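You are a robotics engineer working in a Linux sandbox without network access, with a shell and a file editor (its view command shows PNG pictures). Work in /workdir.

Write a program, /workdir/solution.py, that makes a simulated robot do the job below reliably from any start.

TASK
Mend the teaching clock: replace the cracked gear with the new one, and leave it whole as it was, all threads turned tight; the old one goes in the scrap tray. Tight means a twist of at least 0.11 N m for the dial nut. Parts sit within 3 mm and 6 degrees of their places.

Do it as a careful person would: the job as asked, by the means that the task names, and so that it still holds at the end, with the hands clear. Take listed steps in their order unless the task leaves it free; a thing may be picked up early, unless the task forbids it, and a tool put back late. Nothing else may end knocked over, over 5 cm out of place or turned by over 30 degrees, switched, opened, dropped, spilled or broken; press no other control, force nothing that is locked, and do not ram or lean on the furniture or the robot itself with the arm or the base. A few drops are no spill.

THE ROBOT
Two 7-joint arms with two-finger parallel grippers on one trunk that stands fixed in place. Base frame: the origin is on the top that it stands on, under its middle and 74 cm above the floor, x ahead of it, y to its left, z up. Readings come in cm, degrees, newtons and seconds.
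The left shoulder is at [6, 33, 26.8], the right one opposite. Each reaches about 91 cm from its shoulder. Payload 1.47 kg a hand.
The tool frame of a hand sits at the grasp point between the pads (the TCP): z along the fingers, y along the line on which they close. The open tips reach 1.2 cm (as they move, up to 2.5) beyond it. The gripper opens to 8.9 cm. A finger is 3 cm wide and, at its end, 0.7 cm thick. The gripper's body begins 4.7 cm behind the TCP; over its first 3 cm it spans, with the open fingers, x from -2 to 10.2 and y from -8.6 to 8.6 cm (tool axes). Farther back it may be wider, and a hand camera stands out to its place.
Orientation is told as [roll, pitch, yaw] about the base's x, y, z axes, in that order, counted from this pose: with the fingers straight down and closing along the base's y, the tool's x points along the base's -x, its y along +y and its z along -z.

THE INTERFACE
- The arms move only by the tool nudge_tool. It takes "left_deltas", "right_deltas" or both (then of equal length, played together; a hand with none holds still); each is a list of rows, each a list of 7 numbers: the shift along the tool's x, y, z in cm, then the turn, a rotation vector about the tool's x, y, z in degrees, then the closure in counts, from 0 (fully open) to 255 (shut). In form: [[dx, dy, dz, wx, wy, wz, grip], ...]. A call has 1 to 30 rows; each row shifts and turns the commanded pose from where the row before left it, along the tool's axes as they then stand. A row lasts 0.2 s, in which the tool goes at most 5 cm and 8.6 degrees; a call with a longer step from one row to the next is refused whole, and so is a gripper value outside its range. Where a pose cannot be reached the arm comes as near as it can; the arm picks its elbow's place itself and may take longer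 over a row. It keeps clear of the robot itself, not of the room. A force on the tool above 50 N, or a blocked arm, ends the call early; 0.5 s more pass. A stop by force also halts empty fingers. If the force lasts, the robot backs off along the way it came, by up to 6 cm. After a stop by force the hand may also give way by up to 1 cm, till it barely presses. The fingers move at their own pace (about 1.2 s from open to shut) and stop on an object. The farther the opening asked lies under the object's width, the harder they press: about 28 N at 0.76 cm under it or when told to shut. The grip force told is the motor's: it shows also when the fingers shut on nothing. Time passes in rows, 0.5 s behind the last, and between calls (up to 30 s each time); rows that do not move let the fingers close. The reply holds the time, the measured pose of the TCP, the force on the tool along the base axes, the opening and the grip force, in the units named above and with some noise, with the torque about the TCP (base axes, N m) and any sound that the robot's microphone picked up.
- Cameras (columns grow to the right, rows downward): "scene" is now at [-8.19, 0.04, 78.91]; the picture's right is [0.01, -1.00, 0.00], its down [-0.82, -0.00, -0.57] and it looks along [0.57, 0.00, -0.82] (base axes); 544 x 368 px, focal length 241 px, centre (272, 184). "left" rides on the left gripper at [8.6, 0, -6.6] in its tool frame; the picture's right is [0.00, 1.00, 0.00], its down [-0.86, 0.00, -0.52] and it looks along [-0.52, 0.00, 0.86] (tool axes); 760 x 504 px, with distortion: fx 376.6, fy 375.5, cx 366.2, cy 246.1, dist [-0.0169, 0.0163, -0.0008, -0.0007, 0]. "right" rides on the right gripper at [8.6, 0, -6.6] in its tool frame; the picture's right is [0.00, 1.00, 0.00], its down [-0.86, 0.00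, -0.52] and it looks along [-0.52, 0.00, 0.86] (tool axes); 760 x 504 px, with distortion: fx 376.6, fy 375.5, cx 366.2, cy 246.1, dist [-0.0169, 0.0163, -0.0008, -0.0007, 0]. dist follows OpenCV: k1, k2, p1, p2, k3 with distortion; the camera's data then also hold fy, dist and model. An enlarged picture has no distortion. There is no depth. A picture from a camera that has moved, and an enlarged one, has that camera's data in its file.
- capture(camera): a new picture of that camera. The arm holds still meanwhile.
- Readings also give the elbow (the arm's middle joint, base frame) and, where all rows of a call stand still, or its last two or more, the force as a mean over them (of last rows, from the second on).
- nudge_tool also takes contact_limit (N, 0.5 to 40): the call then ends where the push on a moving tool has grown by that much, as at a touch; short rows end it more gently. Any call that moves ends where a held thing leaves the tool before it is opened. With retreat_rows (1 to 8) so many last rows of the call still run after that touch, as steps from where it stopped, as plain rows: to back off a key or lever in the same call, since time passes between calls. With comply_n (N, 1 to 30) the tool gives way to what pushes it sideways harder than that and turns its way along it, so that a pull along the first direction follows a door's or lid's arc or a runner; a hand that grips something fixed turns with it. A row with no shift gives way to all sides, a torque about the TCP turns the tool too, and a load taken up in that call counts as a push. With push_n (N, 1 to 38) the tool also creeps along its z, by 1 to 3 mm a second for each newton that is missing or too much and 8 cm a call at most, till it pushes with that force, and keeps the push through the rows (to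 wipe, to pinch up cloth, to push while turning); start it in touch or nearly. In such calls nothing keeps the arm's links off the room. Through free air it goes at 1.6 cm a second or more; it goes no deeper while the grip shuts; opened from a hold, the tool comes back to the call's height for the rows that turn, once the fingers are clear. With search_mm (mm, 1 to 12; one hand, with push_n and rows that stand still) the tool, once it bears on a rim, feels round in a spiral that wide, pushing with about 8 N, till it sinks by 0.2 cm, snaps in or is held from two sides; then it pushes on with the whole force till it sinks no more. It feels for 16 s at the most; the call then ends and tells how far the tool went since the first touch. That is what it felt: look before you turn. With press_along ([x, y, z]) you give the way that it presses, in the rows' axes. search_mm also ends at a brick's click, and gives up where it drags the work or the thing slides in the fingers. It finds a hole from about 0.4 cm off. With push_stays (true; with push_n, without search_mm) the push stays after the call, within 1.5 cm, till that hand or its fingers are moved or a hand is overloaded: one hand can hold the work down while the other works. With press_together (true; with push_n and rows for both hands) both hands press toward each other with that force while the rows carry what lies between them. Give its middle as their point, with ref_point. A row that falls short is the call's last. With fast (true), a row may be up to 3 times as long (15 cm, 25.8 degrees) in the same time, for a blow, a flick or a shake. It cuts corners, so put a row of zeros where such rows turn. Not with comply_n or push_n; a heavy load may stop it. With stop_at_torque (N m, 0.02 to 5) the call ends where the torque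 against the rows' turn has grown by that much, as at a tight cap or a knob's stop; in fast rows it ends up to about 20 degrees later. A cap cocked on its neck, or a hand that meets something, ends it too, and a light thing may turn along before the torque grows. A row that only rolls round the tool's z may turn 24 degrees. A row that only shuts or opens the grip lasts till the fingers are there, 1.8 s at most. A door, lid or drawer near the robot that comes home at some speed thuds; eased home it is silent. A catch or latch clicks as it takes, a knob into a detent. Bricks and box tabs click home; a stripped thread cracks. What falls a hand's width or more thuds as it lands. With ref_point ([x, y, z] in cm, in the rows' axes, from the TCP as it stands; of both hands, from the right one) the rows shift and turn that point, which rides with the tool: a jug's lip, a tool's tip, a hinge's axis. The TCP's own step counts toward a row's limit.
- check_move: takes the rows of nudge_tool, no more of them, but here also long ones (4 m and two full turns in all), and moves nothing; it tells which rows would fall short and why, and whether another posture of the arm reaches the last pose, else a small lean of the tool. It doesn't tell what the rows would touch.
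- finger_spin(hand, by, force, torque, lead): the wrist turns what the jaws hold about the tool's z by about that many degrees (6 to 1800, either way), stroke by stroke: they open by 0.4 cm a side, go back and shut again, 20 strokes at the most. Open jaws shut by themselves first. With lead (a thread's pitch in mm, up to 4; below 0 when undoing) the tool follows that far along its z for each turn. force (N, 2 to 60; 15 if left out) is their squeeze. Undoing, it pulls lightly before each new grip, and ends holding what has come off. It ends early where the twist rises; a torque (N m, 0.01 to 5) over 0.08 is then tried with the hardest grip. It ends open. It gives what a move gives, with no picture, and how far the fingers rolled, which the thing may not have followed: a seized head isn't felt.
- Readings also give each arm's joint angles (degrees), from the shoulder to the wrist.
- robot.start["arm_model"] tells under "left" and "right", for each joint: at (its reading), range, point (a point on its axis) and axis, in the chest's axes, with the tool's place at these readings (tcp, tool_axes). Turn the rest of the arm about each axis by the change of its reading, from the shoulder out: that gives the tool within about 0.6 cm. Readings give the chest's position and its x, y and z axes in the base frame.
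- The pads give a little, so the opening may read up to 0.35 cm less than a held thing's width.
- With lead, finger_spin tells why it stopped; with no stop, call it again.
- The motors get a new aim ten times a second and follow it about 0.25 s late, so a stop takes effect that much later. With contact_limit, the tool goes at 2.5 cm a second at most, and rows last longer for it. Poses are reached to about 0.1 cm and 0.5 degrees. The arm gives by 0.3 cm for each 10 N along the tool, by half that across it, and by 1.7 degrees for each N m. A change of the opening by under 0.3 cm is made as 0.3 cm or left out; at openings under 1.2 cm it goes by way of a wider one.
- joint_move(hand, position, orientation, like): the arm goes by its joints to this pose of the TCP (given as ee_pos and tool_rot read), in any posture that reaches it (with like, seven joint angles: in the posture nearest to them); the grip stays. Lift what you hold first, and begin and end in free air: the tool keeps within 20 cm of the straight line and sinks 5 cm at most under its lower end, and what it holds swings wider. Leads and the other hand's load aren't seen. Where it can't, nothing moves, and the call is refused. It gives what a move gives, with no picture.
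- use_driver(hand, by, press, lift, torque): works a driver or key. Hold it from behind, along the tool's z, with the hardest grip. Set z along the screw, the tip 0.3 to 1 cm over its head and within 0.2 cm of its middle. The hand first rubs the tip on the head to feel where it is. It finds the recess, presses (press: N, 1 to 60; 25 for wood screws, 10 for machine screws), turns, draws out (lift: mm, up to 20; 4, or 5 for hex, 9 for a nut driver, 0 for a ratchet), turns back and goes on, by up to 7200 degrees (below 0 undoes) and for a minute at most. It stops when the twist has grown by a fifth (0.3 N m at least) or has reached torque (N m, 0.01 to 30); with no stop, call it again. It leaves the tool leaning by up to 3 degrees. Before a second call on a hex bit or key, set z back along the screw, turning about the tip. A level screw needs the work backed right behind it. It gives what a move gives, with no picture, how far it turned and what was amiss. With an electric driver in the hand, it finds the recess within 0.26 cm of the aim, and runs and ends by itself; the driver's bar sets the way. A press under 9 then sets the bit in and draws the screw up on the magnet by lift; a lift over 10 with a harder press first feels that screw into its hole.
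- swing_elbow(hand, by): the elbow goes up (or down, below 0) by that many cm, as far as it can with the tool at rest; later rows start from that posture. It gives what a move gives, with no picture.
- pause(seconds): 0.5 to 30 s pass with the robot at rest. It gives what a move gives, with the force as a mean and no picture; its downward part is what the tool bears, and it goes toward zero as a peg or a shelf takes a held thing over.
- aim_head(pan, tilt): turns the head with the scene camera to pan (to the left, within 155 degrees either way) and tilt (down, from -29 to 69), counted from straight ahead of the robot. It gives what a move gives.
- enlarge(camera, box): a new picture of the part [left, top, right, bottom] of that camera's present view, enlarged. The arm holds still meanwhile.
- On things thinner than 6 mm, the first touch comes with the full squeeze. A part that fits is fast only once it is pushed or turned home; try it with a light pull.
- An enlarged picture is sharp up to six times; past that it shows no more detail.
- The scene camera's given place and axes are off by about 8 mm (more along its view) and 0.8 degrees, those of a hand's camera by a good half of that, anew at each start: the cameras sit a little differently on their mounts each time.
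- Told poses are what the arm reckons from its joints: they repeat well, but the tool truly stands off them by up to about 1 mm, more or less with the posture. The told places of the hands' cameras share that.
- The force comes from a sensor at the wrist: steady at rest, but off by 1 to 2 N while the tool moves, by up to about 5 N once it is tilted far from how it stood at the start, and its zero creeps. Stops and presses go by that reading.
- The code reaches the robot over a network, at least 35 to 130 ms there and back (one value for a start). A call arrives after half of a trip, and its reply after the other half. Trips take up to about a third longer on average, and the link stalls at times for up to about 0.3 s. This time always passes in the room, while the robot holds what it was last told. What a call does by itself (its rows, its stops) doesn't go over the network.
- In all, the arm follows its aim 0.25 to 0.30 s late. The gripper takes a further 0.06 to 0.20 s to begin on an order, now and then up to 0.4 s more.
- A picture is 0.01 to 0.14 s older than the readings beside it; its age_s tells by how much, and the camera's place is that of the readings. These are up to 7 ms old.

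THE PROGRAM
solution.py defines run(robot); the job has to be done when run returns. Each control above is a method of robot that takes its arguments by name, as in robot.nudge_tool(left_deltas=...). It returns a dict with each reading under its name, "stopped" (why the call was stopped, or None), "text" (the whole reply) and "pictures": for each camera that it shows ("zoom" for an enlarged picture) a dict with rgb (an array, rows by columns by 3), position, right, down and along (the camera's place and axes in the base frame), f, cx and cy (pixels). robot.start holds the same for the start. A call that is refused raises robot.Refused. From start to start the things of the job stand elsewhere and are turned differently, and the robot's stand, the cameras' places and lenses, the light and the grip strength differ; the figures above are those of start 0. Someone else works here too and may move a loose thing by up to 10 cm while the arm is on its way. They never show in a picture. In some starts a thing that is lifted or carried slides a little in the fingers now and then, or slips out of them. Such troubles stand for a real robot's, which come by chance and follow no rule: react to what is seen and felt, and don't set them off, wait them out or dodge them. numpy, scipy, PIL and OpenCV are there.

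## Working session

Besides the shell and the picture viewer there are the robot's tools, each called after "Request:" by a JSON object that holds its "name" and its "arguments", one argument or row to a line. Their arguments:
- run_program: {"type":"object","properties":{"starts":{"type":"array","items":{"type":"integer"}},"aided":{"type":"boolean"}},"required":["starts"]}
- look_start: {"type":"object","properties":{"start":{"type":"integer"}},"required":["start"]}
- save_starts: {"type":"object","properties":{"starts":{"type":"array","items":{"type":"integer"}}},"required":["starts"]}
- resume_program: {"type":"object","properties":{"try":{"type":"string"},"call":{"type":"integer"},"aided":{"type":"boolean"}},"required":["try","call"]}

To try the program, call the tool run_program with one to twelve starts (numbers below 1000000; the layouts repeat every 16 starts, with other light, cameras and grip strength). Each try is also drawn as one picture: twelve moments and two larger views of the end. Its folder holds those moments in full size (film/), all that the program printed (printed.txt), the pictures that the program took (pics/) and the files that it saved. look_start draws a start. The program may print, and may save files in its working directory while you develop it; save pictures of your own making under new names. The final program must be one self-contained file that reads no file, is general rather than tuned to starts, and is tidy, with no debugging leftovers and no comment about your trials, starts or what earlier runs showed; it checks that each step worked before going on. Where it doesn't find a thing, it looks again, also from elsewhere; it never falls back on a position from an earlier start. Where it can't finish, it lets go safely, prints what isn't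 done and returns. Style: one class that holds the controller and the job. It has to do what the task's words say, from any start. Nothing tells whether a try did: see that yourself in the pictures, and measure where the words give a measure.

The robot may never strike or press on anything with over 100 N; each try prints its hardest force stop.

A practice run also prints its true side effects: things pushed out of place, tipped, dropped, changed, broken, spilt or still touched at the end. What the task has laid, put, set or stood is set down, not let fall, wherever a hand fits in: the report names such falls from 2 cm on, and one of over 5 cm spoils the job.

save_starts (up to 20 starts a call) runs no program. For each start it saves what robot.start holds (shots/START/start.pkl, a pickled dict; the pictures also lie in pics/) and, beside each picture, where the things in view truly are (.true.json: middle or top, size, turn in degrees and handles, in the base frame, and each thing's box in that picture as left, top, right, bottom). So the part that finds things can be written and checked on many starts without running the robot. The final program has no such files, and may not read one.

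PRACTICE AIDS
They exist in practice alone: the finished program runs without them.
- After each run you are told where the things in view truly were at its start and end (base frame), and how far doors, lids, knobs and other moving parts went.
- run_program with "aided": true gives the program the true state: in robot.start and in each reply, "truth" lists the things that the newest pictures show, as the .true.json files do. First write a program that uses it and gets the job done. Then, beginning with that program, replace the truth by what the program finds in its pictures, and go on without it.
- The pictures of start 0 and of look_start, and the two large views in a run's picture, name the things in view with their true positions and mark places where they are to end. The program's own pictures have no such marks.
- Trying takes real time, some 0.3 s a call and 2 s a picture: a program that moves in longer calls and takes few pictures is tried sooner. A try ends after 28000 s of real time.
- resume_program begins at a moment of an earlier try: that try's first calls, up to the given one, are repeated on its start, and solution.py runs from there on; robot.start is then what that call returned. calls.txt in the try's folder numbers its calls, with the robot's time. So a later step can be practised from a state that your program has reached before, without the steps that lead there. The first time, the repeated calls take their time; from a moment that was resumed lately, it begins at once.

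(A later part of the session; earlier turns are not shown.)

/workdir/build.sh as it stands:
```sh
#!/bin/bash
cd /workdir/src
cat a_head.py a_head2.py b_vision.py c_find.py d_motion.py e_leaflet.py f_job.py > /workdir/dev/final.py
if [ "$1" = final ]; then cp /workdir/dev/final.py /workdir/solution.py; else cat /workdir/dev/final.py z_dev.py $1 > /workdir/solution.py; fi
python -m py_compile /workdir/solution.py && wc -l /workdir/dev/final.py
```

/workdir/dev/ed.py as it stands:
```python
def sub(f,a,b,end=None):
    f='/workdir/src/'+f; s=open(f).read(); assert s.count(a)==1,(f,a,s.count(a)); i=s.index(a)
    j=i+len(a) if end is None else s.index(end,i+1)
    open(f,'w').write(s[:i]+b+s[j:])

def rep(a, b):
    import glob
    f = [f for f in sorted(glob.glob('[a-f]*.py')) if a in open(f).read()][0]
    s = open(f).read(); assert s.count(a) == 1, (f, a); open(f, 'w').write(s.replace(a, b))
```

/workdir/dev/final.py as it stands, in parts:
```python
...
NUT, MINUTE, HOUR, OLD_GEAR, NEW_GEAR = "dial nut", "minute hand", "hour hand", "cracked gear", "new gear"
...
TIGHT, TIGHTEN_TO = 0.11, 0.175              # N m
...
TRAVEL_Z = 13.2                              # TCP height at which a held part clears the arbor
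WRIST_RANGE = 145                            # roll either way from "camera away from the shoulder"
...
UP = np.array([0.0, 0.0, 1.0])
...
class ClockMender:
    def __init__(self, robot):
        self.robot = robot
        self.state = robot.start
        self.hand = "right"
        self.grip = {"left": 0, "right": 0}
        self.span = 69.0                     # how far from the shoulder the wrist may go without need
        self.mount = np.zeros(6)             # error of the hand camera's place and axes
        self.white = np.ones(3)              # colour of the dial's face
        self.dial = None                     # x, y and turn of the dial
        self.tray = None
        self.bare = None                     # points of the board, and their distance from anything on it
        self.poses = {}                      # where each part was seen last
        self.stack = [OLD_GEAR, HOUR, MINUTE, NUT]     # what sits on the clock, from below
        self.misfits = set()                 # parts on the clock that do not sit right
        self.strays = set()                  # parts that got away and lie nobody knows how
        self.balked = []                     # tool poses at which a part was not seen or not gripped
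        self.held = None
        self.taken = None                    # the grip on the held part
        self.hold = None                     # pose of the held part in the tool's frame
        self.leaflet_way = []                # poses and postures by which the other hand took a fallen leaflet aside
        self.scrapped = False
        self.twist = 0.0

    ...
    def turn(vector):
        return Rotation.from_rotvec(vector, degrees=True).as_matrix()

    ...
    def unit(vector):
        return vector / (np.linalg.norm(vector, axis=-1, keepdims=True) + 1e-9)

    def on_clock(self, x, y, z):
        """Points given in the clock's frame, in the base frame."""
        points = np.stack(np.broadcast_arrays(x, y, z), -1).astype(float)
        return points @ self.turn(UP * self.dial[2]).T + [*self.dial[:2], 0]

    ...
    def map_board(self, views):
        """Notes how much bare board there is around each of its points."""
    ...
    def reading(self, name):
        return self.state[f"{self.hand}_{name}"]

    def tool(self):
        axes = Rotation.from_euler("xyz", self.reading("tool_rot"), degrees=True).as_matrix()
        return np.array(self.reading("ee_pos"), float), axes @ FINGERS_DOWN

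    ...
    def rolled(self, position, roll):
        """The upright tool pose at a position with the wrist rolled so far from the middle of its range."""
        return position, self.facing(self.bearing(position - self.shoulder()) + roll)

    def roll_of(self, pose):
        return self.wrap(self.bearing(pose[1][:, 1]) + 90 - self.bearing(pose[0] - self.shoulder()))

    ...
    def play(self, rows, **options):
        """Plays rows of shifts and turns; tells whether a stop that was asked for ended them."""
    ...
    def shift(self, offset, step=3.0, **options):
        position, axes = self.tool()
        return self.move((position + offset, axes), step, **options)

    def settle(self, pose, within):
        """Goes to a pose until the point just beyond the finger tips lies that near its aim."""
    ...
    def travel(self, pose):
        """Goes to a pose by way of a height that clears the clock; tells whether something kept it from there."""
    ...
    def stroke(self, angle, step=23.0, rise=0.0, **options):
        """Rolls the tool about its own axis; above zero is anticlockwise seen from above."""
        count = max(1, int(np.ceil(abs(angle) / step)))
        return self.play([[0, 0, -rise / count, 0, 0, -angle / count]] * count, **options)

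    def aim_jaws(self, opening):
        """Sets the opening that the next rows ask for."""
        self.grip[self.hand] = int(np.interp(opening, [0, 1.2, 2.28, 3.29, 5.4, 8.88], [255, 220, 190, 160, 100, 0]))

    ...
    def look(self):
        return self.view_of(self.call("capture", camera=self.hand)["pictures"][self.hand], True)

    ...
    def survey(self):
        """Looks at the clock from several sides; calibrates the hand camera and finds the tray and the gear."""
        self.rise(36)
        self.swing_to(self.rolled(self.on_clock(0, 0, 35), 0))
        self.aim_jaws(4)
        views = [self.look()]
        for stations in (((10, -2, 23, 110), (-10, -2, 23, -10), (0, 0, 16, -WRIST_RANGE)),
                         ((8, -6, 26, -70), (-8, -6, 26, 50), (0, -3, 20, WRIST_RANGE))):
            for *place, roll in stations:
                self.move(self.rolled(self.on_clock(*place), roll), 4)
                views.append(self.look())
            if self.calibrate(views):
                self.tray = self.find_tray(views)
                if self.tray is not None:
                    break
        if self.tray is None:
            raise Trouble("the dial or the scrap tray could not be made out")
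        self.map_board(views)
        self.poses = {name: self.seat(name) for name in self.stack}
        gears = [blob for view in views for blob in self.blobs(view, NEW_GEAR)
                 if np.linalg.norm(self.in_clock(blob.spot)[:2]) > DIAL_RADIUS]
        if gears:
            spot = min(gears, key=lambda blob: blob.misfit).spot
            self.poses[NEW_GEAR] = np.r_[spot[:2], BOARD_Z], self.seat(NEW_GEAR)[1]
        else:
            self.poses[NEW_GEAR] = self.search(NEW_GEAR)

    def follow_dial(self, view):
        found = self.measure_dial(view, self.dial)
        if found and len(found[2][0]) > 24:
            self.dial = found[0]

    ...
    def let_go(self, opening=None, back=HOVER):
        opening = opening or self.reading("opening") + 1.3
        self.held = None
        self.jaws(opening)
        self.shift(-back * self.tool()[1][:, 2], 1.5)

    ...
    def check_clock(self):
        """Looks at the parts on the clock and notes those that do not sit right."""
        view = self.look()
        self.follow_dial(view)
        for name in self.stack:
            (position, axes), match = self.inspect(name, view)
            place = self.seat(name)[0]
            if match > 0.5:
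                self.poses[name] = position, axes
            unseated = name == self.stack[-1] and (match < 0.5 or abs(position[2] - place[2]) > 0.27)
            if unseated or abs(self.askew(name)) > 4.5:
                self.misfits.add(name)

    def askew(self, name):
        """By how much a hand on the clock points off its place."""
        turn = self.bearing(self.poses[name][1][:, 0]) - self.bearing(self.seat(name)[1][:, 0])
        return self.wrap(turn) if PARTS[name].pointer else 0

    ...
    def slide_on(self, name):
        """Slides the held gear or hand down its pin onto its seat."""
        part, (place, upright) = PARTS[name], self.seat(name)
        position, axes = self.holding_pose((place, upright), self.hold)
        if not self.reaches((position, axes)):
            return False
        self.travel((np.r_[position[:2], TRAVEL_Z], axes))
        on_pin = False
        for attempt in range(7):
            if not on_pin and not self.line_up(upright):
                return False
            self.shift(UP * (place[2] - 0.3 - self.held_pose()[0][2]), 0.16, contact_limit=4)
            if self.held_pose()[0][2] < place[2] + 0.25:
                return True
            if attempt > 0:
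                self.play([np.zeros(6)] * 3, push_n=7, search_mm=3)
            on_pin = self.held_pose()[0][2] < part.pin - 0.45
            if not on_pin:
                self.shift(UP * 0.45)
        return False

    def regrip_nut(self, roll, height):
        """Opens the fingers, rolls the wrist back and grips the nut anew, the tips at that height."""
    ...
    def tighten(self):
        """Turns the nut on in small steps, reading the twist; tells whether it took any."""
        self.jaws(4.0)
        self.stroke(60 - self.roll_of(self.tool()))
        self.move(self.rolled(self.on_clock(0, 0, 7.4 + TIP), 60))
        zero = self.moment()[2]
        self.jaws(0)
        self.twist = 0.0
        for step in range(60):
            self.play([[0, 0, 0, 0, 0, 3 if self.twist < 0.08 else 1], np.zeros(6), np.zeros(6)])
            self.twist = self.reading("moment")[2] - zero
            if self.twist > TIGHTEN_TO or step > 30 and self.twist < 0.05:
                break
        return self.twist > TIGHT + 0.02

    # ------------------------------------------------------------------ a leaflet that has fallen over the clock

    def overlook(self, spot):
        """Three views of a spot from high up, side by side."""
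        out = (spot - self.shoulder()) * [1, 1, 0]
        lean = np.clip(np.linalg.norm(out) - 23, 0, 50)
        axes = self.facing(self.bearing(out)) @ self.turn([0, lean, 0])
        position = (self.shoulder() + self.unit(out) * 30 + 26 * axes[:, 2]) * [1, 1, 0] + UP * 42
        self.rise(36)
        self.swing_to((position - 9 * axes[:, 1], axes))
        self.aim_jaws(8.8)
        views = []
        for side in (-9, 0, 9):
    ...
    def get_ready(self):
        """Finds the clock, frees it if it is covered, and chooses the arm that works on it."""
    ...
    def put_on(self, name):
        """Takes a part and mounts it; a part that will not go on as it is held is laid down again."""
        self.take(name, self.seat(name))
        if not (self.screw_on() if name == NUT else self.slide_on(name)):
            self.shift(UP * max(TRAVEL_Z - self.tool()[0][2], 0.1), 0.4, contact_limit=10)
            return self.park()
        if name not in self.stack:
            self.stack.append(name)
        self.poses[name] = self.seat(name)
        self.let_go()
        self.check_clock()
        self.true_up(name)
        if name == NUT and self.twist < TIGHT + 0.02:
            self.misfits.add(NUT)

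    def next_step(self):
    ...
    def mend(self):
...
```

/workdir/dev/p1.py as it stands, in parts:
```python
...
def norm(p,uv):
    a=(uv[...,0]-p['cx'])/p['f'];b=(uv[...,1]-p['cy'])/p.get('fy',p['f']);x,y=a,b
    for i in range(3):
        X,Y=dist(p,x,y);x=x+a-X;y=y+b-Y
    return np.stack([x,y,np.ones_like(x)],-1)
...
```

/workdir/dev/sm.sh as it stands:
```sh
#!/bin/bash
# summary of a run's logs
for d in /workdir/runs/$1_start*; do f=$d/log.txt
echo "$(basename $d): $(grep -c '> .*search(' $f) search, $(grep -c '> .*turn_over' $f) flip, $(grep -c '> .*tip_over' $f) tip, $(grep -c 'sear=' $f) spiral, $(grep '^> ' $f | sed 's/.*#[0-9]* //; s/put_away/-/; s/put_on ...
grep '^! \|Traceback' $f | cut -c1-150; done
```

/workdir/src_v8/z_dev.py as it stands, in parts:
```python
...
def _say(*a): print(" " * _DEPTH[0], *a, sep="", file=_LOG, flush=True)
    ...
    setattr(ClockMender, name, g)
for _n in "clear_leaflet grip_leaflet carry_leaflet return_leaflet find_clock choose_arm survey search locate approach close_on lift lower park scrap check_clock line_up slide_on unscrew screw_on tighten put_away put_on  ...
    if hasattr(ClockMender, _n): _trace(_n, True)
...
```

```bash
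cd /workdir/src; export OMP_NUM_THREADS=1; PYTHONPATH=$PYTHONPATH:../dev python - <<'E'
from ed import rep
rep('''        self.dial = None                     # x, y and turn of the dial
''','''        self.dial = None                     # x, y and turn of the dial
        self.stand = None                    # x and y of the dial before the work
''')
rep('''        self.map_board(views)
        self.poses =''','''        self.map_board(views)
        self.stand = self.dial[:2].copy()
        self.poses =''')
rep('''        for attempt in range(7):
            if not on_pin and''','''        for attempt in range(5):
            if not on_pin and''')
rep('''            if attempt > 0:
                self.play([np.zeros(6)] * 3, push_n=7, search_mm=3)''','''            if 0 < attempt < 4:
                self.play([np.zeros(6)] * 3, push_n=7, search_mm=3)''')
rep('''            if unseated or abs(self.askew(name)) > 4.5:
                self.misfits.add(name)
''','''            if unseated or abs(self.askew(name)) > 4.5:
                self.misfits.add(name)
        if NUT in self.misfits and self.roll_of(self.tool()) > 20 - WRIST_RANGE:
            self.misfits.discard(NUT)      # a yellow gear behind it blurs its outline: look from another side
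            self.stroke(-WRIST_RANGE - self.roll_of(self.tool()))
            self.check_clock()
''')
rep('''        return self.twist > TIGHT + 0.02
''','''        return self.twist > TIGHT + 0.02

    def slide_back(self):
        """Takes the clock by its tight nut and slides it back to where it stood, if the work has shifted it."""
        for _ in range(3):
            offset = np.r_[self.stand - self.dial[:2], 0]
            if self.misfits or not 0.18 < np.linalg.norm(offset) < 2:
                return
            self.regrip_nut(self.roll_of(self.tool()), 7.4)
            self.shift(offset, 0.1, contact_limit=20)
            self.dial = np.r_[self.tool()[0][:2], self.dial[2]]
            self.let_go()
            self.check_clock()
''')
rep('''        if name == NUT and self.twist < TIGHT + 0.02:
            self.misfits.add(NUT)
''','''        if name == NUT:
            if self.twist < TIGHT + 0.02:
                self.misfits.add(NUT)
            self.slide_back()
''')
s=open('z_dev.py').read().replace('true_up offer','true_up slide_back offer'); open('z_dev.py','w').write(s)
E
cat > ../dev/xdial.py <<'E'

# dev: drag the dial by the new gear once it sits on its pin; make the first look at the nut fail in some starts
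def dev_main(robot):
    rng = np.random.default_rng(int(abs(np.sum(robot.start["left_ee_pos"]) + np.sum(robot.start["right_ee_pos"])) * 1000))
    slide_on, inspect, todo = ClockMender.slide_on, ClockMender.inspect, {"drag": True, "blind": rng.random() < 0.5}
    def slide_on2(m, name):
        ok = slide_on(m, name)
        if ok and name == HOUR and todo.pop("drag", False):
            way = m.turn(UP * rng.uniform(0, 360))[:, 0] * rng.uniform(0.45, 0.8)
            _say("DRAG ", np.round(way, 2)); m.shift(way, 0.1, contact_limit=20)
            m.shift(-0.12 * m.unit(way))
        return ok
    def inspect2(m, name, view):
        pose, match = inspect(m, name, view)
        if name == NUT and m.twist > 0.1 and todo.pop("blind", False):
            _say("BLIND"); return (pose[0] + UP * 0.45, pose[1]), 0.72
        return pose, match
    ClockMender.slide_on, ClockMender.inspect = slide_on2, inspect2
    ClockMender(robot).mend()
E
cd ..; awk 'length>120' src/[a-f]*.py; ./build.sh /workdir/dev/xdial.py; diff dev/final_047.py dev/final.py; grep -n "def measure_dial" -A32 dev/final.py
```

```text
1808 /workdir/dev/final.py
100a101
>         self.stand = None                    # x and y of the dial before the work
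844a846
>         self.stand = self.dial[:2].copy()
1323a1326,1329
>         if NUT in self.misfits and self.roll_of(self.tool()) > 20 - WRIST_RANGE:
>             self.misfits.discard(NUT)      # a yellow gear behind it blurs its outline: look from another side
>             self.stroke(-WRIST_RANGE - self.roll_of(self.tool()))
>             self.check_clock()
1367c1373
<         for attempt in range(7):
---
>         for attempt in range(5):
1373c1379
<             if attempt > 0:
---
>             if 0 < attempt < 4:
1466a1473,1484
>     def slide_back(self):
>         """Takes the clock by its tight nut and slides it back to where it stood, if the work has shifted it."""
>         for _ in range(3):
>             offset = np.r_[self.stand - self.dial[:2], 0]
>             if self.misfits or not 0.18 < np.linalg.norm(offset) < 2:
>                 return
>             self.regrip_nut(self.roll_of(self.tool()), 7.4)
>             self.shift(offset, 0.1, contact_limit=20)
>             self.dial = np.r_[self.tool()[0][:2], self.dial[2]]
>             self.let_go()
>             self.check_clock()
> 
1715,1716c1733,1736
<         if name == NUT and self.twist < TIGHT + 0.02:
<             self.misfits.add(NUT)
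---
>         if name == NUT:
>             if self.twist < TIGHT + 0.02:
>                 self.misfits.add(NUT)
>             self.slide_back()
309:    def measure_dial(self, view, dial, known_turn=True):
310-        """The dial's (x, y, turn) and height as this view shows them, and the marks used; or None."""
311-        state = np.r_[dial, FACE_Z]
312-        for span in (1.6, 0.7, 0.45):
313-            marks = self.rim_pixels(view, state, state[3], span), np.zeros((0, 2)), np.zeros(0)
314-            if len(marks[0]) < 15:
315-                return None
316-            if span < 0.5:
317-                if not known_turn:
318-                    state[2] = self.wrap(state[2] + self.numerals_turn(view, state, state[3]))
319-                marks = marks[0], *self.tick_pixels(view, state, state[3])
320-            start = state
321-            result = least_squares(lambda s: np.r_[self.dial_errors(view, marks, s, s[3]), 0.01 * (s - start)],
322-                                   start, loss="soft_l1", f_scale=0.03)
323-            state = result.x
324-        return (state[:3], state[3], marks) if np.median(abs(result.fun)) < 0.1 else None
325-
326-    def calibrate(self, views):
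327-        """Fits the hand camera's mount and the dial's pose to views from several sides."""
328-        seen = []
329-        for view in views:
330-            rough = self.spot_dial(view)
331-            found = self.measure_dial(view, rough, known_turn=False) if rough is not None else None
332-            if found:
333-                seen.append((view, *found))
334-        agreeing = max(([other for other in seen if abs(self.wrap(other[1][2] - one[1][2])) < 4] for one in seen),
335-                       key=len, default=[])
336-        if len(agreeing) < 3:
337-            return False
338-        # Unknowns: the mount, the dial, and a small shift for each view, since the arm's readings are a little off.
339-        spread = np.r_[0.5, 0.5, 0.7, 0.5, 0.5, 0.5, 99, 99, 99, np.full(3 * len(agreeing), 0.04)]
340-        start = np.r_[np.zeros(6), agreeing[0][1], np.zeros(3 * len(agreeing))]
341-
```

Request:
{"name": "run_program", "arguments": {
  "starts": [0,1,3,5,8,9,12,14],
  "aided": true
}}

```text
start 0: the program ran to its end; ended at 435 s after 293 calls; force stops 0; side effects: none; picture: runs/049_start0/film.png
truly, at the start (base frame, cm): teaching clock dial middle [46.6, -6.0, 4.5], turned 41.0 degrees; new gear middle [65.2, 0.8, 1.9], turned 41.0 degrees; hour hand middle [47.7, -5.1, 4.9], turned 41.0 degrees; minute hand middle [43.9, -2.9, 6.3], turned 131.0 degrees; dial nut middle [46.6, -6.0, 7.8], turned 41.0 degrees; cracked gear middle [49.3, -9.2, 3.9], turned 41.0 degrees; scrap tray top [23.2, -15.6, 1.2], turned 41.0 degrees; leaflet middle [21.7, 22.1, 13.3], turned 51.0 degrees; clock lesson board middle [46.6, -6.0, 0.9], turned 41.0 degrees
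truly, at the end (base frame, cm): teaching clock dial middle [46.6, -6.0, 4.5], turned 41.0 degrees; new gear middle [49.3, -9.2, 3.9], turned 38.0 degrees; hour hand middle [47.7, -5.2, 4.9], turned 41.0 degrees; minute hand middle [44.0, -2.9, 6.3], turned 129.0 degrees; dial nut middle [46.6, -6.0, 7.8], turned -62.0 degrees; cracked gear middle [23.2, -15.5, 2.3], turned 42.0 degrees; scrap tray top [23.2, -15.6, 1.2], turned 41.0 degrees; clock lesson board middle [46.6, -6.0, 0.9], turned 41.0 degrees; scrap tray middle [23.2, -15.6, 1.9], turned 41.0 degrees; leaflet middle [21.7, 22.1, 13.3], turned 51.0 degrees
The clock is mended; the nut took 0.18 N m.

start 1: the program ran to its end; ended at 553 s after 349 calls; force stops 0; side effects: none; picture: runs/049_start1/film.png
truly, at the start (base frame, cm): teaching clock dial middle [49.4, -5.8, 4.5], turned 91.0 degrees; new gear middle [56.0, 12.8, 1.9], turned 91.0 degrees; hour hand middle [49.3, -4.3, 4.9], turned 91.0 degrees; minute hand middle [45.3, -5.9, 6.3], turned -179.0 degrees; dial nut middle [49.4, -5.8, 7.8], turned 91.0 degrees; cracked gear middle [53.6, -5.7, 3.9], turned 91.0 degrees; scrap tray top [41.8, -29.9, 1.2], turned 91.0 degrees; scrap tray middle [41.8, -29.9, 1.9], turned 91.0 degrees; leaflet middle [20.8, 0.8, 13.3], turned 91.0 degrees; clock lesson board middle [49.4, -5.8, 0.9], turned 91.0 degrees
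truly, at the end (base frame, cm): teaching clock dial middle [49.3, -5.8, 4.5], turned 91.0 degrees; new gear middle [53.6, -5.7, 3.9], turned 90.0 degrees; hour hand middle [49.3, -4.3, 4.9], turned 92.0 degrees; minute hand middle [45.3, -5.9, 6.3], turned -178.0 degrees; dial nut middle [49.3, -5.8, 7.8], turned 91.0 degrees; cracked gear middle [41.6, -29.9, 2.3], turned 92.0 degrees; scrap tray top [41.8, -29.9, 1.2], turned 91.0 degrees; clock lesson board middle [49.4, -5.8, 0.9], turned 91.0 degrees; leaflet middle [20.8, 0.8, 13.3], turned 91.0 degrees; scrap tray middle [41.8, -29.9, 1.9], turned 91.0 degrees
The clock is mended; the nut took 0.18 N m.

start 3: the program ran to its end; ended at 432 s after 286 calls; force stops 0; side effects: none; picture: runs/049_start3/film.png
truly, at the start (base frame, cm): teaching clock dial middle [40.2, 2.2, 4.5], turned 137.0 degrees; new gear middle [31.4, 20.0, 1.9], turned 137.0 degrees; hour hand middle [39.1, 3.2, 4.9], turned 137.0 degrees; minute hand middle [37.4, -0.7, 6.3], turned -133.0 degrees; dial nut middle [40.2, 2.2, 7.8], turned 137.0 degrees; cracked gear middle [43.1, 5.3, 3.9], turned 137.0 degrees; scrap tray top [52.3, -20.0, 1.2], turned 137.0 degrees; clock lesson board middle [40.2, 2.2, 0.9], turned 137.0 degrees; scrap tray middle [52.3, -20.0, 1.9], turned 137.0 degrees
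truly, at the end (base frame, cm): teaching clock dial middle [40.1, 2.2, 4.5], turned 137.0 degrees; new gear middle [43.0, 5.3, 3.9], turned 139.0 degrees; hour hand middle [39.1, 3.2, 4.9], turned 137.0 degrees; minute hand middle [37.4, -0.7, 6.3], turned -133.0 degrees; dial nut middle [40.1, 2.2, 7.8], turned 178.0 degrees; cracked gear middle [52.2, -19.6, 2.3], turned 138.0 degrees; scrap tray top [52.3, -20.0, 1.2], turned 137.0 degrees; clock lesson board middle [40.2, 2.2, 0.9], turned 137.0 degrees; scrap tray middle [52.3, -20.0, 1.9], turned 137.0 degrees
The clock is mended; the nut took 0.18 N m.

start 5: the program ran to its end; ended at 529 s after 371 calls; force stops 0; side effects: none; picture: runs/049_start5/film.png
truly, at the start (base frame, cm): teaching clock dial middle [58.8, -21.3, 4.5], turned 6.0 degrees; new gear middle [78.0, -26.2, 1.9], turned 6.0 degrees; hour hand middle [60.3, -21.1, 4.9], turned 6.0 degrees; minute hand middle [58.4, -17.2, 6.3], turned 96.0 degrees; dial nut middle [58.8, -21.3, 7.8], turned 6.0 degrees; cracked gear middle [59.3, -25.4, 3.9], turned 6.0 degrees; scrap tray top [34.1, -16.0, 1.2], turned 6.0 degrees; leaflet middle [37.8, 13.2, 13.3], turned -11.0 degrees; scrap tray middle [34.1, -16.0, 1.9], turned 6.0 degrees; clock lesson board middle [58.8, -21.3, 0.9], turned 6.0 degrees
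truly, at the end (base frame, cm): teaching clock dial middle [58.9, -21.3, 4.5], turned 6.0 degrees; new gear middle [59.4, -25.4, 3.9], turned 8.0 degrees; hour hand middle [60.2, -21.1, 4.9], turned 7.0 degrees; minute hand middle [58.6, -17.2, 6.3], turned 94.0 degrees; dial nut middle [58.9, -21.3, 7.8], turned -115.0 degrees; cracked gear middle [33.8, -15.9, 2.3], turned 7.0 degrees; scrap tray top [34.1, -16.0, 1.2], turned 6.0 degrees; clock lesson board middle [58.8, -21.3, 0.9], turned 6.0 degrees; scrap tray middle [34.1, -16.0, 1.9], turned 6.0 degrees; leaflet middle [37.8, 13.2, 13.3], turned -11.0 degrees
The clock is mended; the nut took 0.19 N m.

start 8: the program ran to its end; ended at 473 s after 320 calls; force stops 0; side effects: none; picture: runs/049_start8/film.png
truly, at the start (base frame, cm): teaching clock dial middle [44.9, 2.2, 4.5], turned 49.0 degrees; new gear middle [62.2, 11.7, 1.9], turned 49.0 degrees; hour hand middle [45.8, 3.3, 4.9], turned 49.0 degrees; minute hand middle [41.8, 4.8, 6.3], turned 139.0 degrees; dial nut middle [44.9, 2.2, 7.8], turned 49.0 degrees; cracked gear middle [48.1, -0.6, 3.9], turned 49.0 degrees; scrap tray top [23.2, -10.9, 1.2], turned 49.0 degrees; leaflet middle [28.5, 30.5, 13.3], turned 46.0 degrees; clock lesson board middle [44.9, 2.2, 0.9], turned 49.0 degrees; scrap tray middle [23.2, -10.9, 1.9], turned 49.0 degrees
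truly, at the end (base frame, cm): teaching clock dial middle [44.8, 2.1, 4.5], turned 49.0 degrees; new gear middle [48.0, -0.6, 3.9], turned 50.0 degrees; hour hand middle [45.7, 3.2, 4.9], turned 50.0 degrees; minute hand middle [41.7, 4.7, 6.3], turned 141.0 degrees; dial nut middle [44.8, 2.1, 7.8], turned 11.0 degrees; cracked gear middle [23.2, -10.8, 2.3], turned 49.0 degrees; scrap tray top [23.2, -10.9, 1.2], turned 49.0 degrees; clock lesson board middle [44.8, 2.1, 0.9], turned 49.0 degrees; scrap tray middle [23.2, -10.9, 1.9], turned 49.0 degrees; leaflet middle [28.5, 30.5, 13.3], turned 46.0 degrees
The clock is mended; the nut took 0.19 N m.

start 9: the program ran to its end; ended at 578 s after 367 calls; force stops 0; side effects: none; picture: runs/049_start9/film.png
truly, at the start (base frame, cm): teaching clock dial middle [54.3, 2.6, 4.5], turned 46.0 degrees; hour hand middle [55.8, 2.5, 4.9], turned -6.0 degrees; minute hand middle [57.5, 5.1, 6.3], turned 38.0 degrees; dial nut middle [54.3, 2.6, 7.8], turned 46.0 degrees; cracked gear middle [57.3, -0.3, 3.9], turned 46.0 degrees; scrap tray top [31.8, -9.0, 1.2], turned 46.0 degrees; scrap tray middle [31.8, -9.0, 1.9], turned 46.0 degrees; clock lesson board middle [54.3, 2.6, 0.9], turned 46.0 degrees
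truly, at the end (base frame, cm): teaching clock dial middle [54.3, 2.7, 4.5], turned 46.0 degrees; new gear middle [57.3, -0.2, 3.9], turned 46.0 degrees; hour hand middle [55.3, 3.8, 4.9], turned 47.0 degrees; minute hand middle [51.4, 5.5, 6.3], turned 136.0 degrees; dial nut middle [54.3, 2.7, 7.8], turned -27.0 degrees; cracked gear middle [32.0, -8.9, 2.3], turned 46.0 degrees; leaflet middle [76.3, 14.5, 10.1], turned -175.0 degrees; clock lesson board middle [54.3, 2.7, 0.9], turned 46.0 degrees; scrap tray middle [31.8, -9.0, 1.9], turned 46.0 degrees
The clock is mended; the nut took 0.19 N m.

start 12: the program ran to its end; ended at 441 s after 283 calls; force stops 0; side effects: none; picture: runs/049_start12/film.png
truly, at the start (base frame, cm): teaching clock dial middle [36.9, 2.8, 4.5], turned 135.0 degrees; new gear middle [28.9, 20.9, 1.9], turned 135.0 degrees; hour hand middle [35.9, 3.8, 4.9], turned 135.0 degrees; minute hand middle [34.0, -0.1, 6.3], turned -135.0 degrees; dial nut middle [36.9, 2.8, 7.8], turned 135.0 degrees; cracked gear middle [39.9, 5.8, 3.9], turned 135.0 degrees; scrap tray top [48.1, -19.9, 1.2], turned 135.0 degrees; leaflet middle [21.6, -24.4, 13.3], turned 136.0 degrees; clock lesson board middle [36.9, 2.8, 0.9], turned 135.0 degrees; scrap tray middle [48.1, -19.9, 1.9], turned 135.0 degrees
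truly, at the end (base frame, cm): teaching clock dial middle [36.9, 2.9, 4.5], turned 135.0 degrees; new gear middle [39.9, 5.8, 3.9], turned 133.0 degrees; hour hand middle [35.9, 3.8, 4.9], turned 135.0 degrees; minute hand middle [34.0, 0.0, 6.3], turned -135.0 degrees; dial nut middle [36.9, 2.9, 7.8], turned 174.0 degrees; cracked gear middle [47.9, -19.6, 2.3], turned 135.0 degrees; scrap tray top [48.1, -19.9, 1.2], turned 135.0 degrees; clock lesson board middle [36.9, 2.8, 0.9], turned 135.0 degrees; leaflet middle [21.6, -24.4, 13.3], turned 136.0 degrees; scrap tray middle [48.1, -19.9, 1.9], turned 135.0 degrees
The clock is mended; the nut took 0.19 N m.

start 14: the program ran to its end; ended at 455 s after 305 calls; force stops 0; side effects: none; picture: runs/049_start14/film.png
truly, at the start (base frame, cm): teaching clock dial middle [55.1, 5.6, 4.5], turned 50.0 degrees; new gear middle [72.5, 15.2, 1.9], turned 50.0 degrees; hour hand middle [56.1, 6.7, 4.9], turned 50.0 degrees; minute hand middle [52.0, 8.2, 6.3], turned 140.0 degrees; dial nut middle [55.1, 5.6, 7.8], turned 50.0 degrees; cracked gear middle [58.3, 2.9, 3.9], turned 50.0 degrees; scrap tray top [33.5, -7.5, 1.2], turned 50.0 degrees; leaflet middle [21.6, 20.9, 13.3], turned 54.0 degrees; clock lesson board middle [55.1, 5.6, 0.9], turned 50.0 degrees; scrap tray middle [33.5, -7.5, 1.9], turned 50.0 degrees
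truly, at the end (base frame, cm): teaching clock dial middle [55.0, 5.6, 4.5], turned 50.0 degrees; new gear middle [58.3, 2.9, 3.9], turned 48.0 degrees; hour hand middle [56.0, 6.7, 4.9], turned 50.0 degrees; minute hand middle [51.9, 8.2, 6.3], turned 140.0 degrees; dial nut middle [55.0, 5.6, 7.8], turned 39.0 degrees; cracked gear middle [33.5, -7.4, 2.3], turned 51.0 degrees; scrap tray top [33.5, -7.5, 1.2], turned 50.0 degrees; clock lesson board middle [55.1, 5.6, 0.9], turned 50.0 degrees; scrap tray middle [33.5, -7.5, 1.9], turned 50.0 degrees; leaflet middle [21.6, 20.9, 13.3], turned 54.0 degrees
The clock is mended; the nut took 0.20 N m.
```

```bash
cd /workdir; dev/sm.sh 049; for d in runs/049_start*; do echo "== $d"; grep -h "DRAG\|BLIND" $d/log.txt; grep -h "calibrate.*True" $d/log.txt | sed 's/.*dial/stand/'; grep -h -A3 "DRAG" $d/log.txt | cut -c1-110| sed -n 2,3p; grep -A12 DRAG $d/log.txt | grep follow_dial | head -1; sed -n '/slide_back/,/withdraw/p' $d/log.txt | grep -v look_for | cut -c1-125 | grep "cont=20\|follow_dial\|misfits"; done
```

```text
049_start0: 0 search, 0 flip, 0 tip, 1 spiral, -nut -minute -hour -cracked +new +hour +minute +nut withdraw  twist 0.180  wall 1366
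049_start1: 1 search, 0 flip, 0 tip, 2 spiral, -nut -minute -hour -cracked +new +hour +minute +nut withdraw  twist 0.010 twist 0.180  wall 1779
049_start12: 0 search, 0 flip, 0 tip, 0 spiral, -nut -minute -hour -cracked +new +hour +minute +nut withdraw  twist 0.190  wall 1355
049_start14: 0 search, 0 flip, 0 tip, 2 spiral, -nut -minute -hour -cracked +new +hour +minute +nut withdraw  twist 0.200  wall 1453
049_start3: 0 search, 0 flip, 0 tip, 1 spiral, -nut -minute -hour -cracked +new +hour +minute +nut withdraw  twist 0.180  wall 1399
049_start5: 0 search, 0 flip, 0 tip, 0 spiral, -nut -minute -hour -cracked +new +hour +minute +nut withdraw  twist 0.010 twist 0.010 twist 0.190  wall 1860
049_start8: 1 search, 0 flip, 0 tip, 1 spiral, -nut -minute note_loss -minute -hour -cracked +new +hour +minute +nut withdraw  twist 0.190  wall 1527
! put_away Slipped('a part slipped out of the fingers')
049_start9: 0 search, 0 flip, 0 tip, 2 spiral, -nut -minute -hour -cracked +new +hour +minute +nut withdraw  twist 0.190  wall 1957
== runs/049_start0
 DRAG [-0.01 -0.77  0.  ]
  BLIND
stand [46.54 -5.94 40.81] mount [-0.21  0.03 -0.53 -0.04  0.03 -0.36]
 . #192 t=270.4 n8 cont=20 <-0.21 -0.11 7.20|-179.2 -1.3 0.5> roll 8 F[2.8, 9.3, -2.2] Mz 0.00 op 2.20 qr4,18,
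 . #193 t=271.2 n1  <-0.21 -0.11 7.20|-179.2 -1.3 0.5> roll 8 F[1.6, 6.4, 0.2] Mz 0.00 op 2.20 qr4,18,30,125,-
  = follow_dial(v38) None dial [46.58 -6.05 40.72]
== runs/049_start1
 DRAG [0.59 0.11 0.  ]
  BLIND
stand [49.28 -5.69 91.05] mount [0.06 0.49 0.86 0.01 0.14 0.39]
 . #201 t=311.7 n7 cont=20 <0.05 -0.05 7.14|-179.5 0.1 0.7> roll 60 F[-9.3, -3.6, 4.9] Mz 0.00 op 2.20 qr7,23,
 . #202 t=312.6 n1  <0.05 -0.05 7.14|-179.6 0.0 0.6> roll 59 F[-7.6, -3.5, 4.2] Mz 0.01 op 2.20 qr7,23,27,117,
  = follow_dial(v44) None dial [49.31 -5.71 91.11]
== runs/049_start12
 DRAG [ 0.19 -0.43  0.  ]
stand [ 36.93   2.76 134.71] mount [ 0.34  0.19 -0.21 -0.29  0.21  0.12]
 . #179 t=265.2 n5 cont=20 <-0.04 -0.01 7.33|-179.7 -0.5 -179.8> roll -1 F[-7.4, 7.5, 5.7] Mz 0.01 op 2.20 ql2
 . #180 t=266.1 n1  <-0.05 -0.00 7.32|-179.7 -0.6 -179.8> roll -1 F[-7.3, 6.5, 5.5] Mz 0.01 op 2.20 ql21,8,23,
  = follow_dial(v36) None dial [ 36.87   2.8  134.72]
== runs/049_start14
 DRAG [-0.34  0.48  0.  ]
  BLIND
stand [55.1   5.45 49.34] mount [ 0.42 -0.41 -0.11 -0.17  0.17  0.2 ]
 . #188 t=274.6 n6 cont=20 <-0.04 0.21 7.38|-179.7 0.1 0.5> roll 79 F[7.7, -7.2, -2.2] Mz -0.02 op 2.20 ql46,3
 . #189 t=275.4 n1  <-0.04 0.21 7.38|-179.7 0.1 0.5> roll 79 F[6.3, -5.8, -0.8] Mz -0.03 op 2.20 ql46,30,-19,1
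  = follow_dial(v38) None dial [55.04  5.49 49.26]
== runs/049_start3
 DRAG [-0.   -0.58  0.  ]
  BLIND
stand [ 40.07   2.19 137.02] mount [-0.17 -0.04 -0.71  0.29 -0.21 -0.37]
 . #184 t=262.6 n6 cont=20 <-0.10 -0.07 7.20|179.8 0.3 -179.5> roll -0 F[-2.1, 11.8, 5.1] Mz -0.01 op 2.21 ql2
 . #185 t=263.4 n1  <-0.10 -0.07 7.20|179.8 0.2 -179.5> roll -0 F[-1.6, 10.2, 4.4] Mz -0.02 op 2.21 ql2,16,40,
  = follow_dial(v38) None dial [ 40.07   2.18 137.  ]
== runs/049_start5
 DRAG [-0.24  0.41  0.  ]
stand [ 58.85 -21.32   6.22] mount [ 0.15  0.04  0.37 -0.36 -0.24 -0.31]
 . #185 t=261.2 n5 cont=20 <-0.05 0.02 7.20|-179.8 -0.1 0.3> roll -6 F[3.2, -5.2, -0.5] Mz -0.01 op 2.21 qr-33
 . #186 t=262.0 n1  <-0.06 0.02 7.20|-179.8 -0.1 0.4> roll -6 F[2.9, -3.6, -0.5] Mz 0.01 op 2.21 qr-33,37,51,1
  = follow_dial(v36) None dial [ 58.76 -21.28   6.22]
== runs/049_start8
 DRAG [ 0.42 -0.66  0.  ]
stand [44.85  2.16 49.64] mount [-0.31 -0.27 -0.77  0.61  0.28  0.28]
 . #203 t=286.4 n8 cont=20 <-0.03 -0.13 7.18|-178.1 -0.7 1.0> roll 89 F[-10.7, 9.3, 6.7] Mz 0.04 op 2.21 ql38,
 . #204 t=287.1 n1  <-0.03 -0.13 7.18|-178.2 -0.7 1.1> roll 89 F[-8.8, 8.6, 5.8] Mz 0.04 op 2.21 ql38,19,1,120
  = follow_dial(v44) None dial [44.82  2.16 49.64]
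== runs/049_start9
 DRAG [-0.02  0.69  0.  ]
stand [54.3   2.65 45.74] mount [-0.05 -0.05 -0.5   0.25  0.02  0.23]
 . #211 t=344.4 n7 cont=20 <0.08 0.10 7.16|179.6 -0.5 -0.6> roll 77 F[2.9, -10.0, -2.3] Mz 0.01 op 2.20 ql46,3
 . #212 t=345.2 n1  <0.08 0.10 7.16|179.7 -0.5 -0.5> roll 77 F[2.2, -8.2, -2.0] Mz 0.01 op 2.20 ql46,30,-15,10
  = follow_dial(v40) None dial [54.29  2.69 45.78]
```

```bash
cd /workdir; cat > dev/xpush.py <<'E'

# dev: how much push does it take to slide the dial by its nut?
def dev_main(robot):
    rng = np.random.default_rng(int(abs(np.sum(robot.start["left_ee_pos"]) + np.sum(robot.start["right_ee_pos"])) * 1000))
    m = ClockMender(robot); m.get_ready()
    m.aim_jaws(4.0); m.travel(m.rolled(m.on_clock(0, 0, TRAVEL_Z), 30)); m.follow_dial(m.look())
    for k in range(2):
        way = m.turn(UP * rng.uniform(0, 360))[:, 0]
        m.settle(m.rolled(m.on_clock(0, 0, 12.6), 30), 0.12)
        m.regrip_nut(30, 7.4); p0 = m.tool()[0]; d0 = m.dial.copy(); _say("WAY ", np.round(way, 2))
        for i in range(14):
            m.shift(way * 0.25, 0.13, contact_limit=20)
            F = np.array(m.reading("wrist_force")); gone = (m.tool()[0] - p0) @ way
            _say("PUSH %d gone %.2f F %.1f Fz %.1f" % (i, gone, -F @ way, F[2]))
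            if gone > 0.6 or np.linalg.norm(F) > 32: break
        m.let_go(); m.check_clock(); _say("MOVED ", np.round(m.dial - d0, 2))
E
./build.sh /workdir/dev/xpush.py
```

```text
1808 /workdir/dev/final.py
```

Request:
{"name": "run_program", "arguments": {
  "starts": [0,5,12,14],
  "aided": true
}}

```text
start 0: the program ran to its end; ended at 57 s after 49 calls; force stops 0; side effects: none; picture: runs/050_start0/film.png
truly, at the start (base frame, cm): teaching clock dial middle [46.6, -6.0, 4.5], turned 41.0 degrees; new gear middle [65.2, 0.8, 1.9], turned 41.0 degrees; hour hand middle [47.7, -5.1, 4.9], turned 41.0 degrees; minute hand middle [43.9, -2.9, 6.3], turned 131.0 degrees; dial nut middle [46.6, -6.0, 7.8], turned 41.0 degrees; cracked gear middle [49.3, -9.2, 3.9], turned 41.0 degrees; scrap tray top [23.2, -15.6, 1.2], turned 41.0 degrees; leaflet middle [21.7, 22.1, 13.3], turned 51.0 degrees; clock lesson board middle [46.6, -6.0, 0.9], turned 41.0 degrees
truly, at the end (base frame, cm): teaching clock dial middle [46.1, -5.7, 4.5], turned 42.0 degrees; new gear middle [65.2, 0.8, 1.9], turned 41.0 degrees; hour hand middle [47.2, -4.7, 4.9], turned 42.0 degrees; minute hand middle [43.4, -2.6, 6.3], turned 132.0 degrees; dial nut middle [46.1, -5.7, 7.8], turned 42.0 degrees; cracked gear middle [48.9, -8.8, 3.9], turned 42.0 degrees; scrap tray top [23.2, -15.6, 1.2], turned 41.0 degrees; clock lesson board middle [46.6, -6.0, 0.9], turned 41.0 degrees; scrap tray middle [23.2, -15.6, 1.9], turned 41.0 degrees; leaflet middle [21.7, 22.1, 13.3], turned 51.0 degrees

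start 5: the program ran to its end; ended at 59 s after 49 calls; force stops 0; side effects: none; picture: runs/050_start5/film.png
truly, at the start (base frame, cm): teaching clock dial middle [58.8, -21.3, 4.5], turned 6.0 degrees; new gear middle [78.0, -26.2, 1.9], turned 6.0 degrees; hour hand middle [60.3, -21.1, 4.9], turned 6.0 degrees; minute hand middle [58.4, -17.2, 6.3], turned 96.0 degrees; dial nut middle [58.8, -21.3, 7.8], turned 6.0 degrees; cracked gear middle [59.3, -25.4, 3.9], turned 6.0 degrees; scrap tray top [34.1, -16.0, 1.2], turned 6.0 degrees; leaflet middle [37.8, 13.2, 13.3], turned -11.0 degrees; scrap tray middle [34.1, -16.0, 1.9], turned 6.0 degrees; clock lesson board middle [58.8, -21.3, 0.9], turned 6.0 degrees
truly, at the end (base frame, cm): teaching clock dial middle [59.2, -21.0, 4.5], turned 9.0 degrees; new gear middle [78.0, -26.2, 1.9], turned 6.0 degrees; hour hand middle [60.6, -20.8, 4.9], turned 9.0 degrees; minute hand middle [58.5, -17.0, 6.3], turned 99.0 degrees; dial nut middle [59.2, -21.0, 7.8], turned 9.0 degrees; cracked gear middle [59.8, -25.1, 3.9], turned 9.0 degrees; scrap tray top [34.1, -16.0, 1.2], turned 6.0 degrees; clock lesson board middle [58.8, -21.3, 0.9], turned 6.0 degrees; scrap tray middle [34.1, -16.0, 1.9], turned 6.0 degrees; leaflet middle [37.8, 13.2, 13.3], turned -11.0 degrees

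start 12: the program ran to its end; ended at 57 s after 47 calls; force stops 0; side effects: none; picture: runs/050_start12/film.png
truly, at the start (base frame, cm): teaching clock dial middle [36.9, 2.8, 4.5], turned 135.0 degrees; new gear middle [28.9, 20.9, 1.9], turned 135.0 degrees; hour hand middle [35.9, 3.8, 4.9], turned 135.0 degrees; minute hand middle [34.0, -0.1, 6.3], turned -135.0 degrees; dial nut middle [36.9, 2.8, 7.8], turned 135.0 degrees; cracked gear middle [39.9, 5.8, 3.9], turned 135.0 degrees; scrap tray top [48.1, -19.9, 1.2], turned 135.0 degrees; leaflet middle [21.6, -24.4, 13.3], turned 136.0 degrees; clock lesson board middle [36.9, 2.8, 0.9], turned 135.0 degrees; scrap tray middle [48.1, -19.9, 1.9], turned 135.0 degrees
truly, at the end (base frame, cm): teaching clock dial middle [36.5, 1.9, 4.5], turned 139.0 degrees; new gear middle [28.9, 20.9, 1.9], turned 135.0 degrees; hour hand middle [35.4, 2.8, 4.9], turned 139.0 degrees; minute hand middle [33.8, -1.2, 6.3], turned -130.0 degrees; dial nut middle [36.5, 1.9, 7.8], turned 140.0 degrees; cracked gear middle [39.2, 5.1, 3.9], turned 139.0 degrees; scrap tray top [48.1, -19.9, 1.2], turned 135.0 degrees; clock lesson board middle [36.9, 2.8, 0.9], turned 135.0 degrees; scrap tray middle [48.1, -19.9, 1.9], turned 135.0 degrees; leaflet middle [21.6, -24.4, 13.3], turned 136.0 degrees

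start 14: the program ran to its end; ended at 57 s after 48 calls; force stops 0; side effects: none; picture: runs/050_start14/film.png
truly, at the start (base frame, cm): teaching clock dial middle [55.1, 5.6, 4.5], turned 50.0 degrees; new gear middle [72.5, 15.2, 1.9], turned 50.0 degrees; hour hand middle [56.1, 6.7, 4.9], turned 50.0 degrees; minute hand middle [52.0, 8.2, 6.3], turned 140.0 degrees; dial nut middle [55.1, 5.6, 7.8], turned 50.0 degrees; cracked gear middle [58.3, 2.9, 3.9], turned 50.0 degrees; scrap tray top [33.5, -7.5, 1.2], turned 50.0 degrees; leaflet middle [21.6, 20.9, 13.3], turned 54.0 degrees; clock lesson board middle [55.1, 5.6, 0.9], turned 50.0 degrees; scrap tray middle [33.5, -7.5, 1.9], turned 50.0 degrees
truly, at the end (base frame, cm): teaching clock dial middle [54.8, 6.0, 4.5], turned 49.0 degrees; new gear middle [72.5, 15.2, 1.9], turned 50.0 degrees; hour hand middle [55.7, 7.1, 4.9], turned 49.0 degrees; minute hand middle [51.7, 8.7, 6.3], turned 139.0 degrees; dial nut middle [54.8, 6.0, 7.8], turned 49.0 degrees; cracked gear middle [58.0, 3.3, 3.9], turned 49.0 degrees; scrap tray top [33.5, -7.5, 1.2], turned 50.0 degrees; clock lesson board middle [55.2, 5.6, 0.9], turned 50.0 degrees; scrap tray middle [33.5, -7.5, 1.9], turned 50.0 degrees; leaflet middle [21.6, 20.9, 13.3], turned 54.0 degrees
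```

```bash
cd /workdir; for d in runs/050_start*; do echo "== $d"; grep -h "WAY\|PUSH\|MOVED\|misfits\|STOP\|Error" $d/log.txt | cut -c1-170; done
```

```text
== runs/050_start0
WAY [-0.3   0.95  0.  ]
PUSH 0 gone 0.01 F 4.4 Fz 0.9
PUSH 1 gone 0.02 F 9.1 Fz 2.0
PUSH 2 gone 0.04 F 12.1 Fz 2.1
PUSH 3 gone 0.06 F 15.1 Fz 3.4
PUSH 4 gone 0.54 F 11.5 Fz 2.4
PUSH 5 gone 0.55 F 14.4 Fz 3.4
PUSH 6 gone 1.04 F 11.3 Fz 2.1
= check_clock None misfits set()
MOVED [-0.33  0.92  0.46]
WAY [-0.02 -1.    0.  ]
PUSH 0 gone 0.01 F 3.3 Fz 0.1
PUSH 1 gone 0.02 F 6.7 Fz 0.0
PUSH 2 gone 0.25 F 8.0 Fz 0.3
PUSH 3 gone 0.41 F 9.1 Fz 0.3
PUSH 4 gone 0.63 F 9.2 Fz 0.5
= check_clock None misfits set()
MOVED [-0.12 -0.59  0.68]
== runs/050_start12
WAY [-0.96 -0.27  0.  ]
PUSH 0 gone 0.00 F 3.9 Fz 0.1
PUSH 1 gone 0.03 F 9.8 Fz 0.2
PUSH 2 gone 0.22 F 10.2 Fz -0.1
PUSH 3 gone 0.46 F 10.2 Fz -0.2
PUSH 4 gone 0.69 F 9.2 Fz -0.4
= check_clock None misfits set()
MOVED [-0.69 -0.03  1.87]
WAY [ 0.41 -0.91  0.  ]
PUSH 0 gone 0.01 F 5.3 Fz 2.7
PUSH 1 gone 0.04 F 13.1 Fz 5.6
PUSH 2 gone 0.07 F 17.4 Fz 7.7
PUSH 3 gone 0.09 F 20.6 Fz 9.3
PUSH 4 gone 1.00 F 6.4 Fz 1.2
= check_clock None misfits set()
MOVED [ 0.26 -0.92  2.28]
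== runs/050_start14
WAY [0.98 0.21 0.  ]
PUSH 0 gone 0.01 F 4.3 Fz 2.1
PUSH 1 gone 0.03 F 8.3 Fz 3.9
PUSH 2 gone 0.05 F 12.3 Fz 5.7
PUSH 3 gone 0.13 F 15.7 Fz 7.3
PUSH 4 gone 0.30 F 16.3 Fz 6.8
PUSH 5 gone 0.53 F 15.3 Fz 5.4
PUSH 6 gone 0.81 F 14.1 Fz 2.9
= check_clock None misfits set()
MOVED [ 0.21 -0.05  0.14]
WAY [-0.58  0.81  0.  ]
PUSH 0 gone 0.01 F 3.4 Fz 0.4
PUSH 1 gone 0.03 F 8.5 Fz 0.0
PUSH 2 gone 0.19 F 9.7 Fz 0.4
PUSH 3 gone 0.43 F 9.3 Fz 0.3
PUSH 4 gone 0.70 F 8.4 Fz 0.3
= check_clock None misfits set()
MOVED [-0.62  0.44 -0.53]
== runs/050_start5
WAY [ 0.89 -0.46  0.  ]
PUSH 0 gone 0.01 F 6.1 Fz 2.3
PUSH 1 gone 0.03 F 9.4 Fz 3.7
PUSH 2 gone 0.05 F 15.1 Fz 5.9
PUSH 3 gone 0.10 F 18.8 Fz 7.6
PUSH 4 gone 0.36 F 17.2 Fz 5.2
PUSH 5 gone 0.56 F 17.2 Fz 5.1
PUSH 6 gone 1.11 F 12.0 Fz 2.5
= check_clock None misfits set()
MOVED [ 0.93 -0.42  0.81]
WAY [-0.51  0.86  0.  ]
PUSH 0 gone 0.01 F 3.6 Fz 0.0
PUSH 1 gone 0.02 F 6.3 Fz -0.1
PUSH 2 gone 0.03 F 8.7 Fz -0.1
PUSH 3 gone 0.29 F 8.5 Fz -0.2
PUSH 4 gone 0.41 F 10.1 Fz -0.3
PUSH 5 gone 0.95 F 6.1 Fz -0.2
= check_clock None misfits set()
MOVED [-0.6   0.72  1.48]
```

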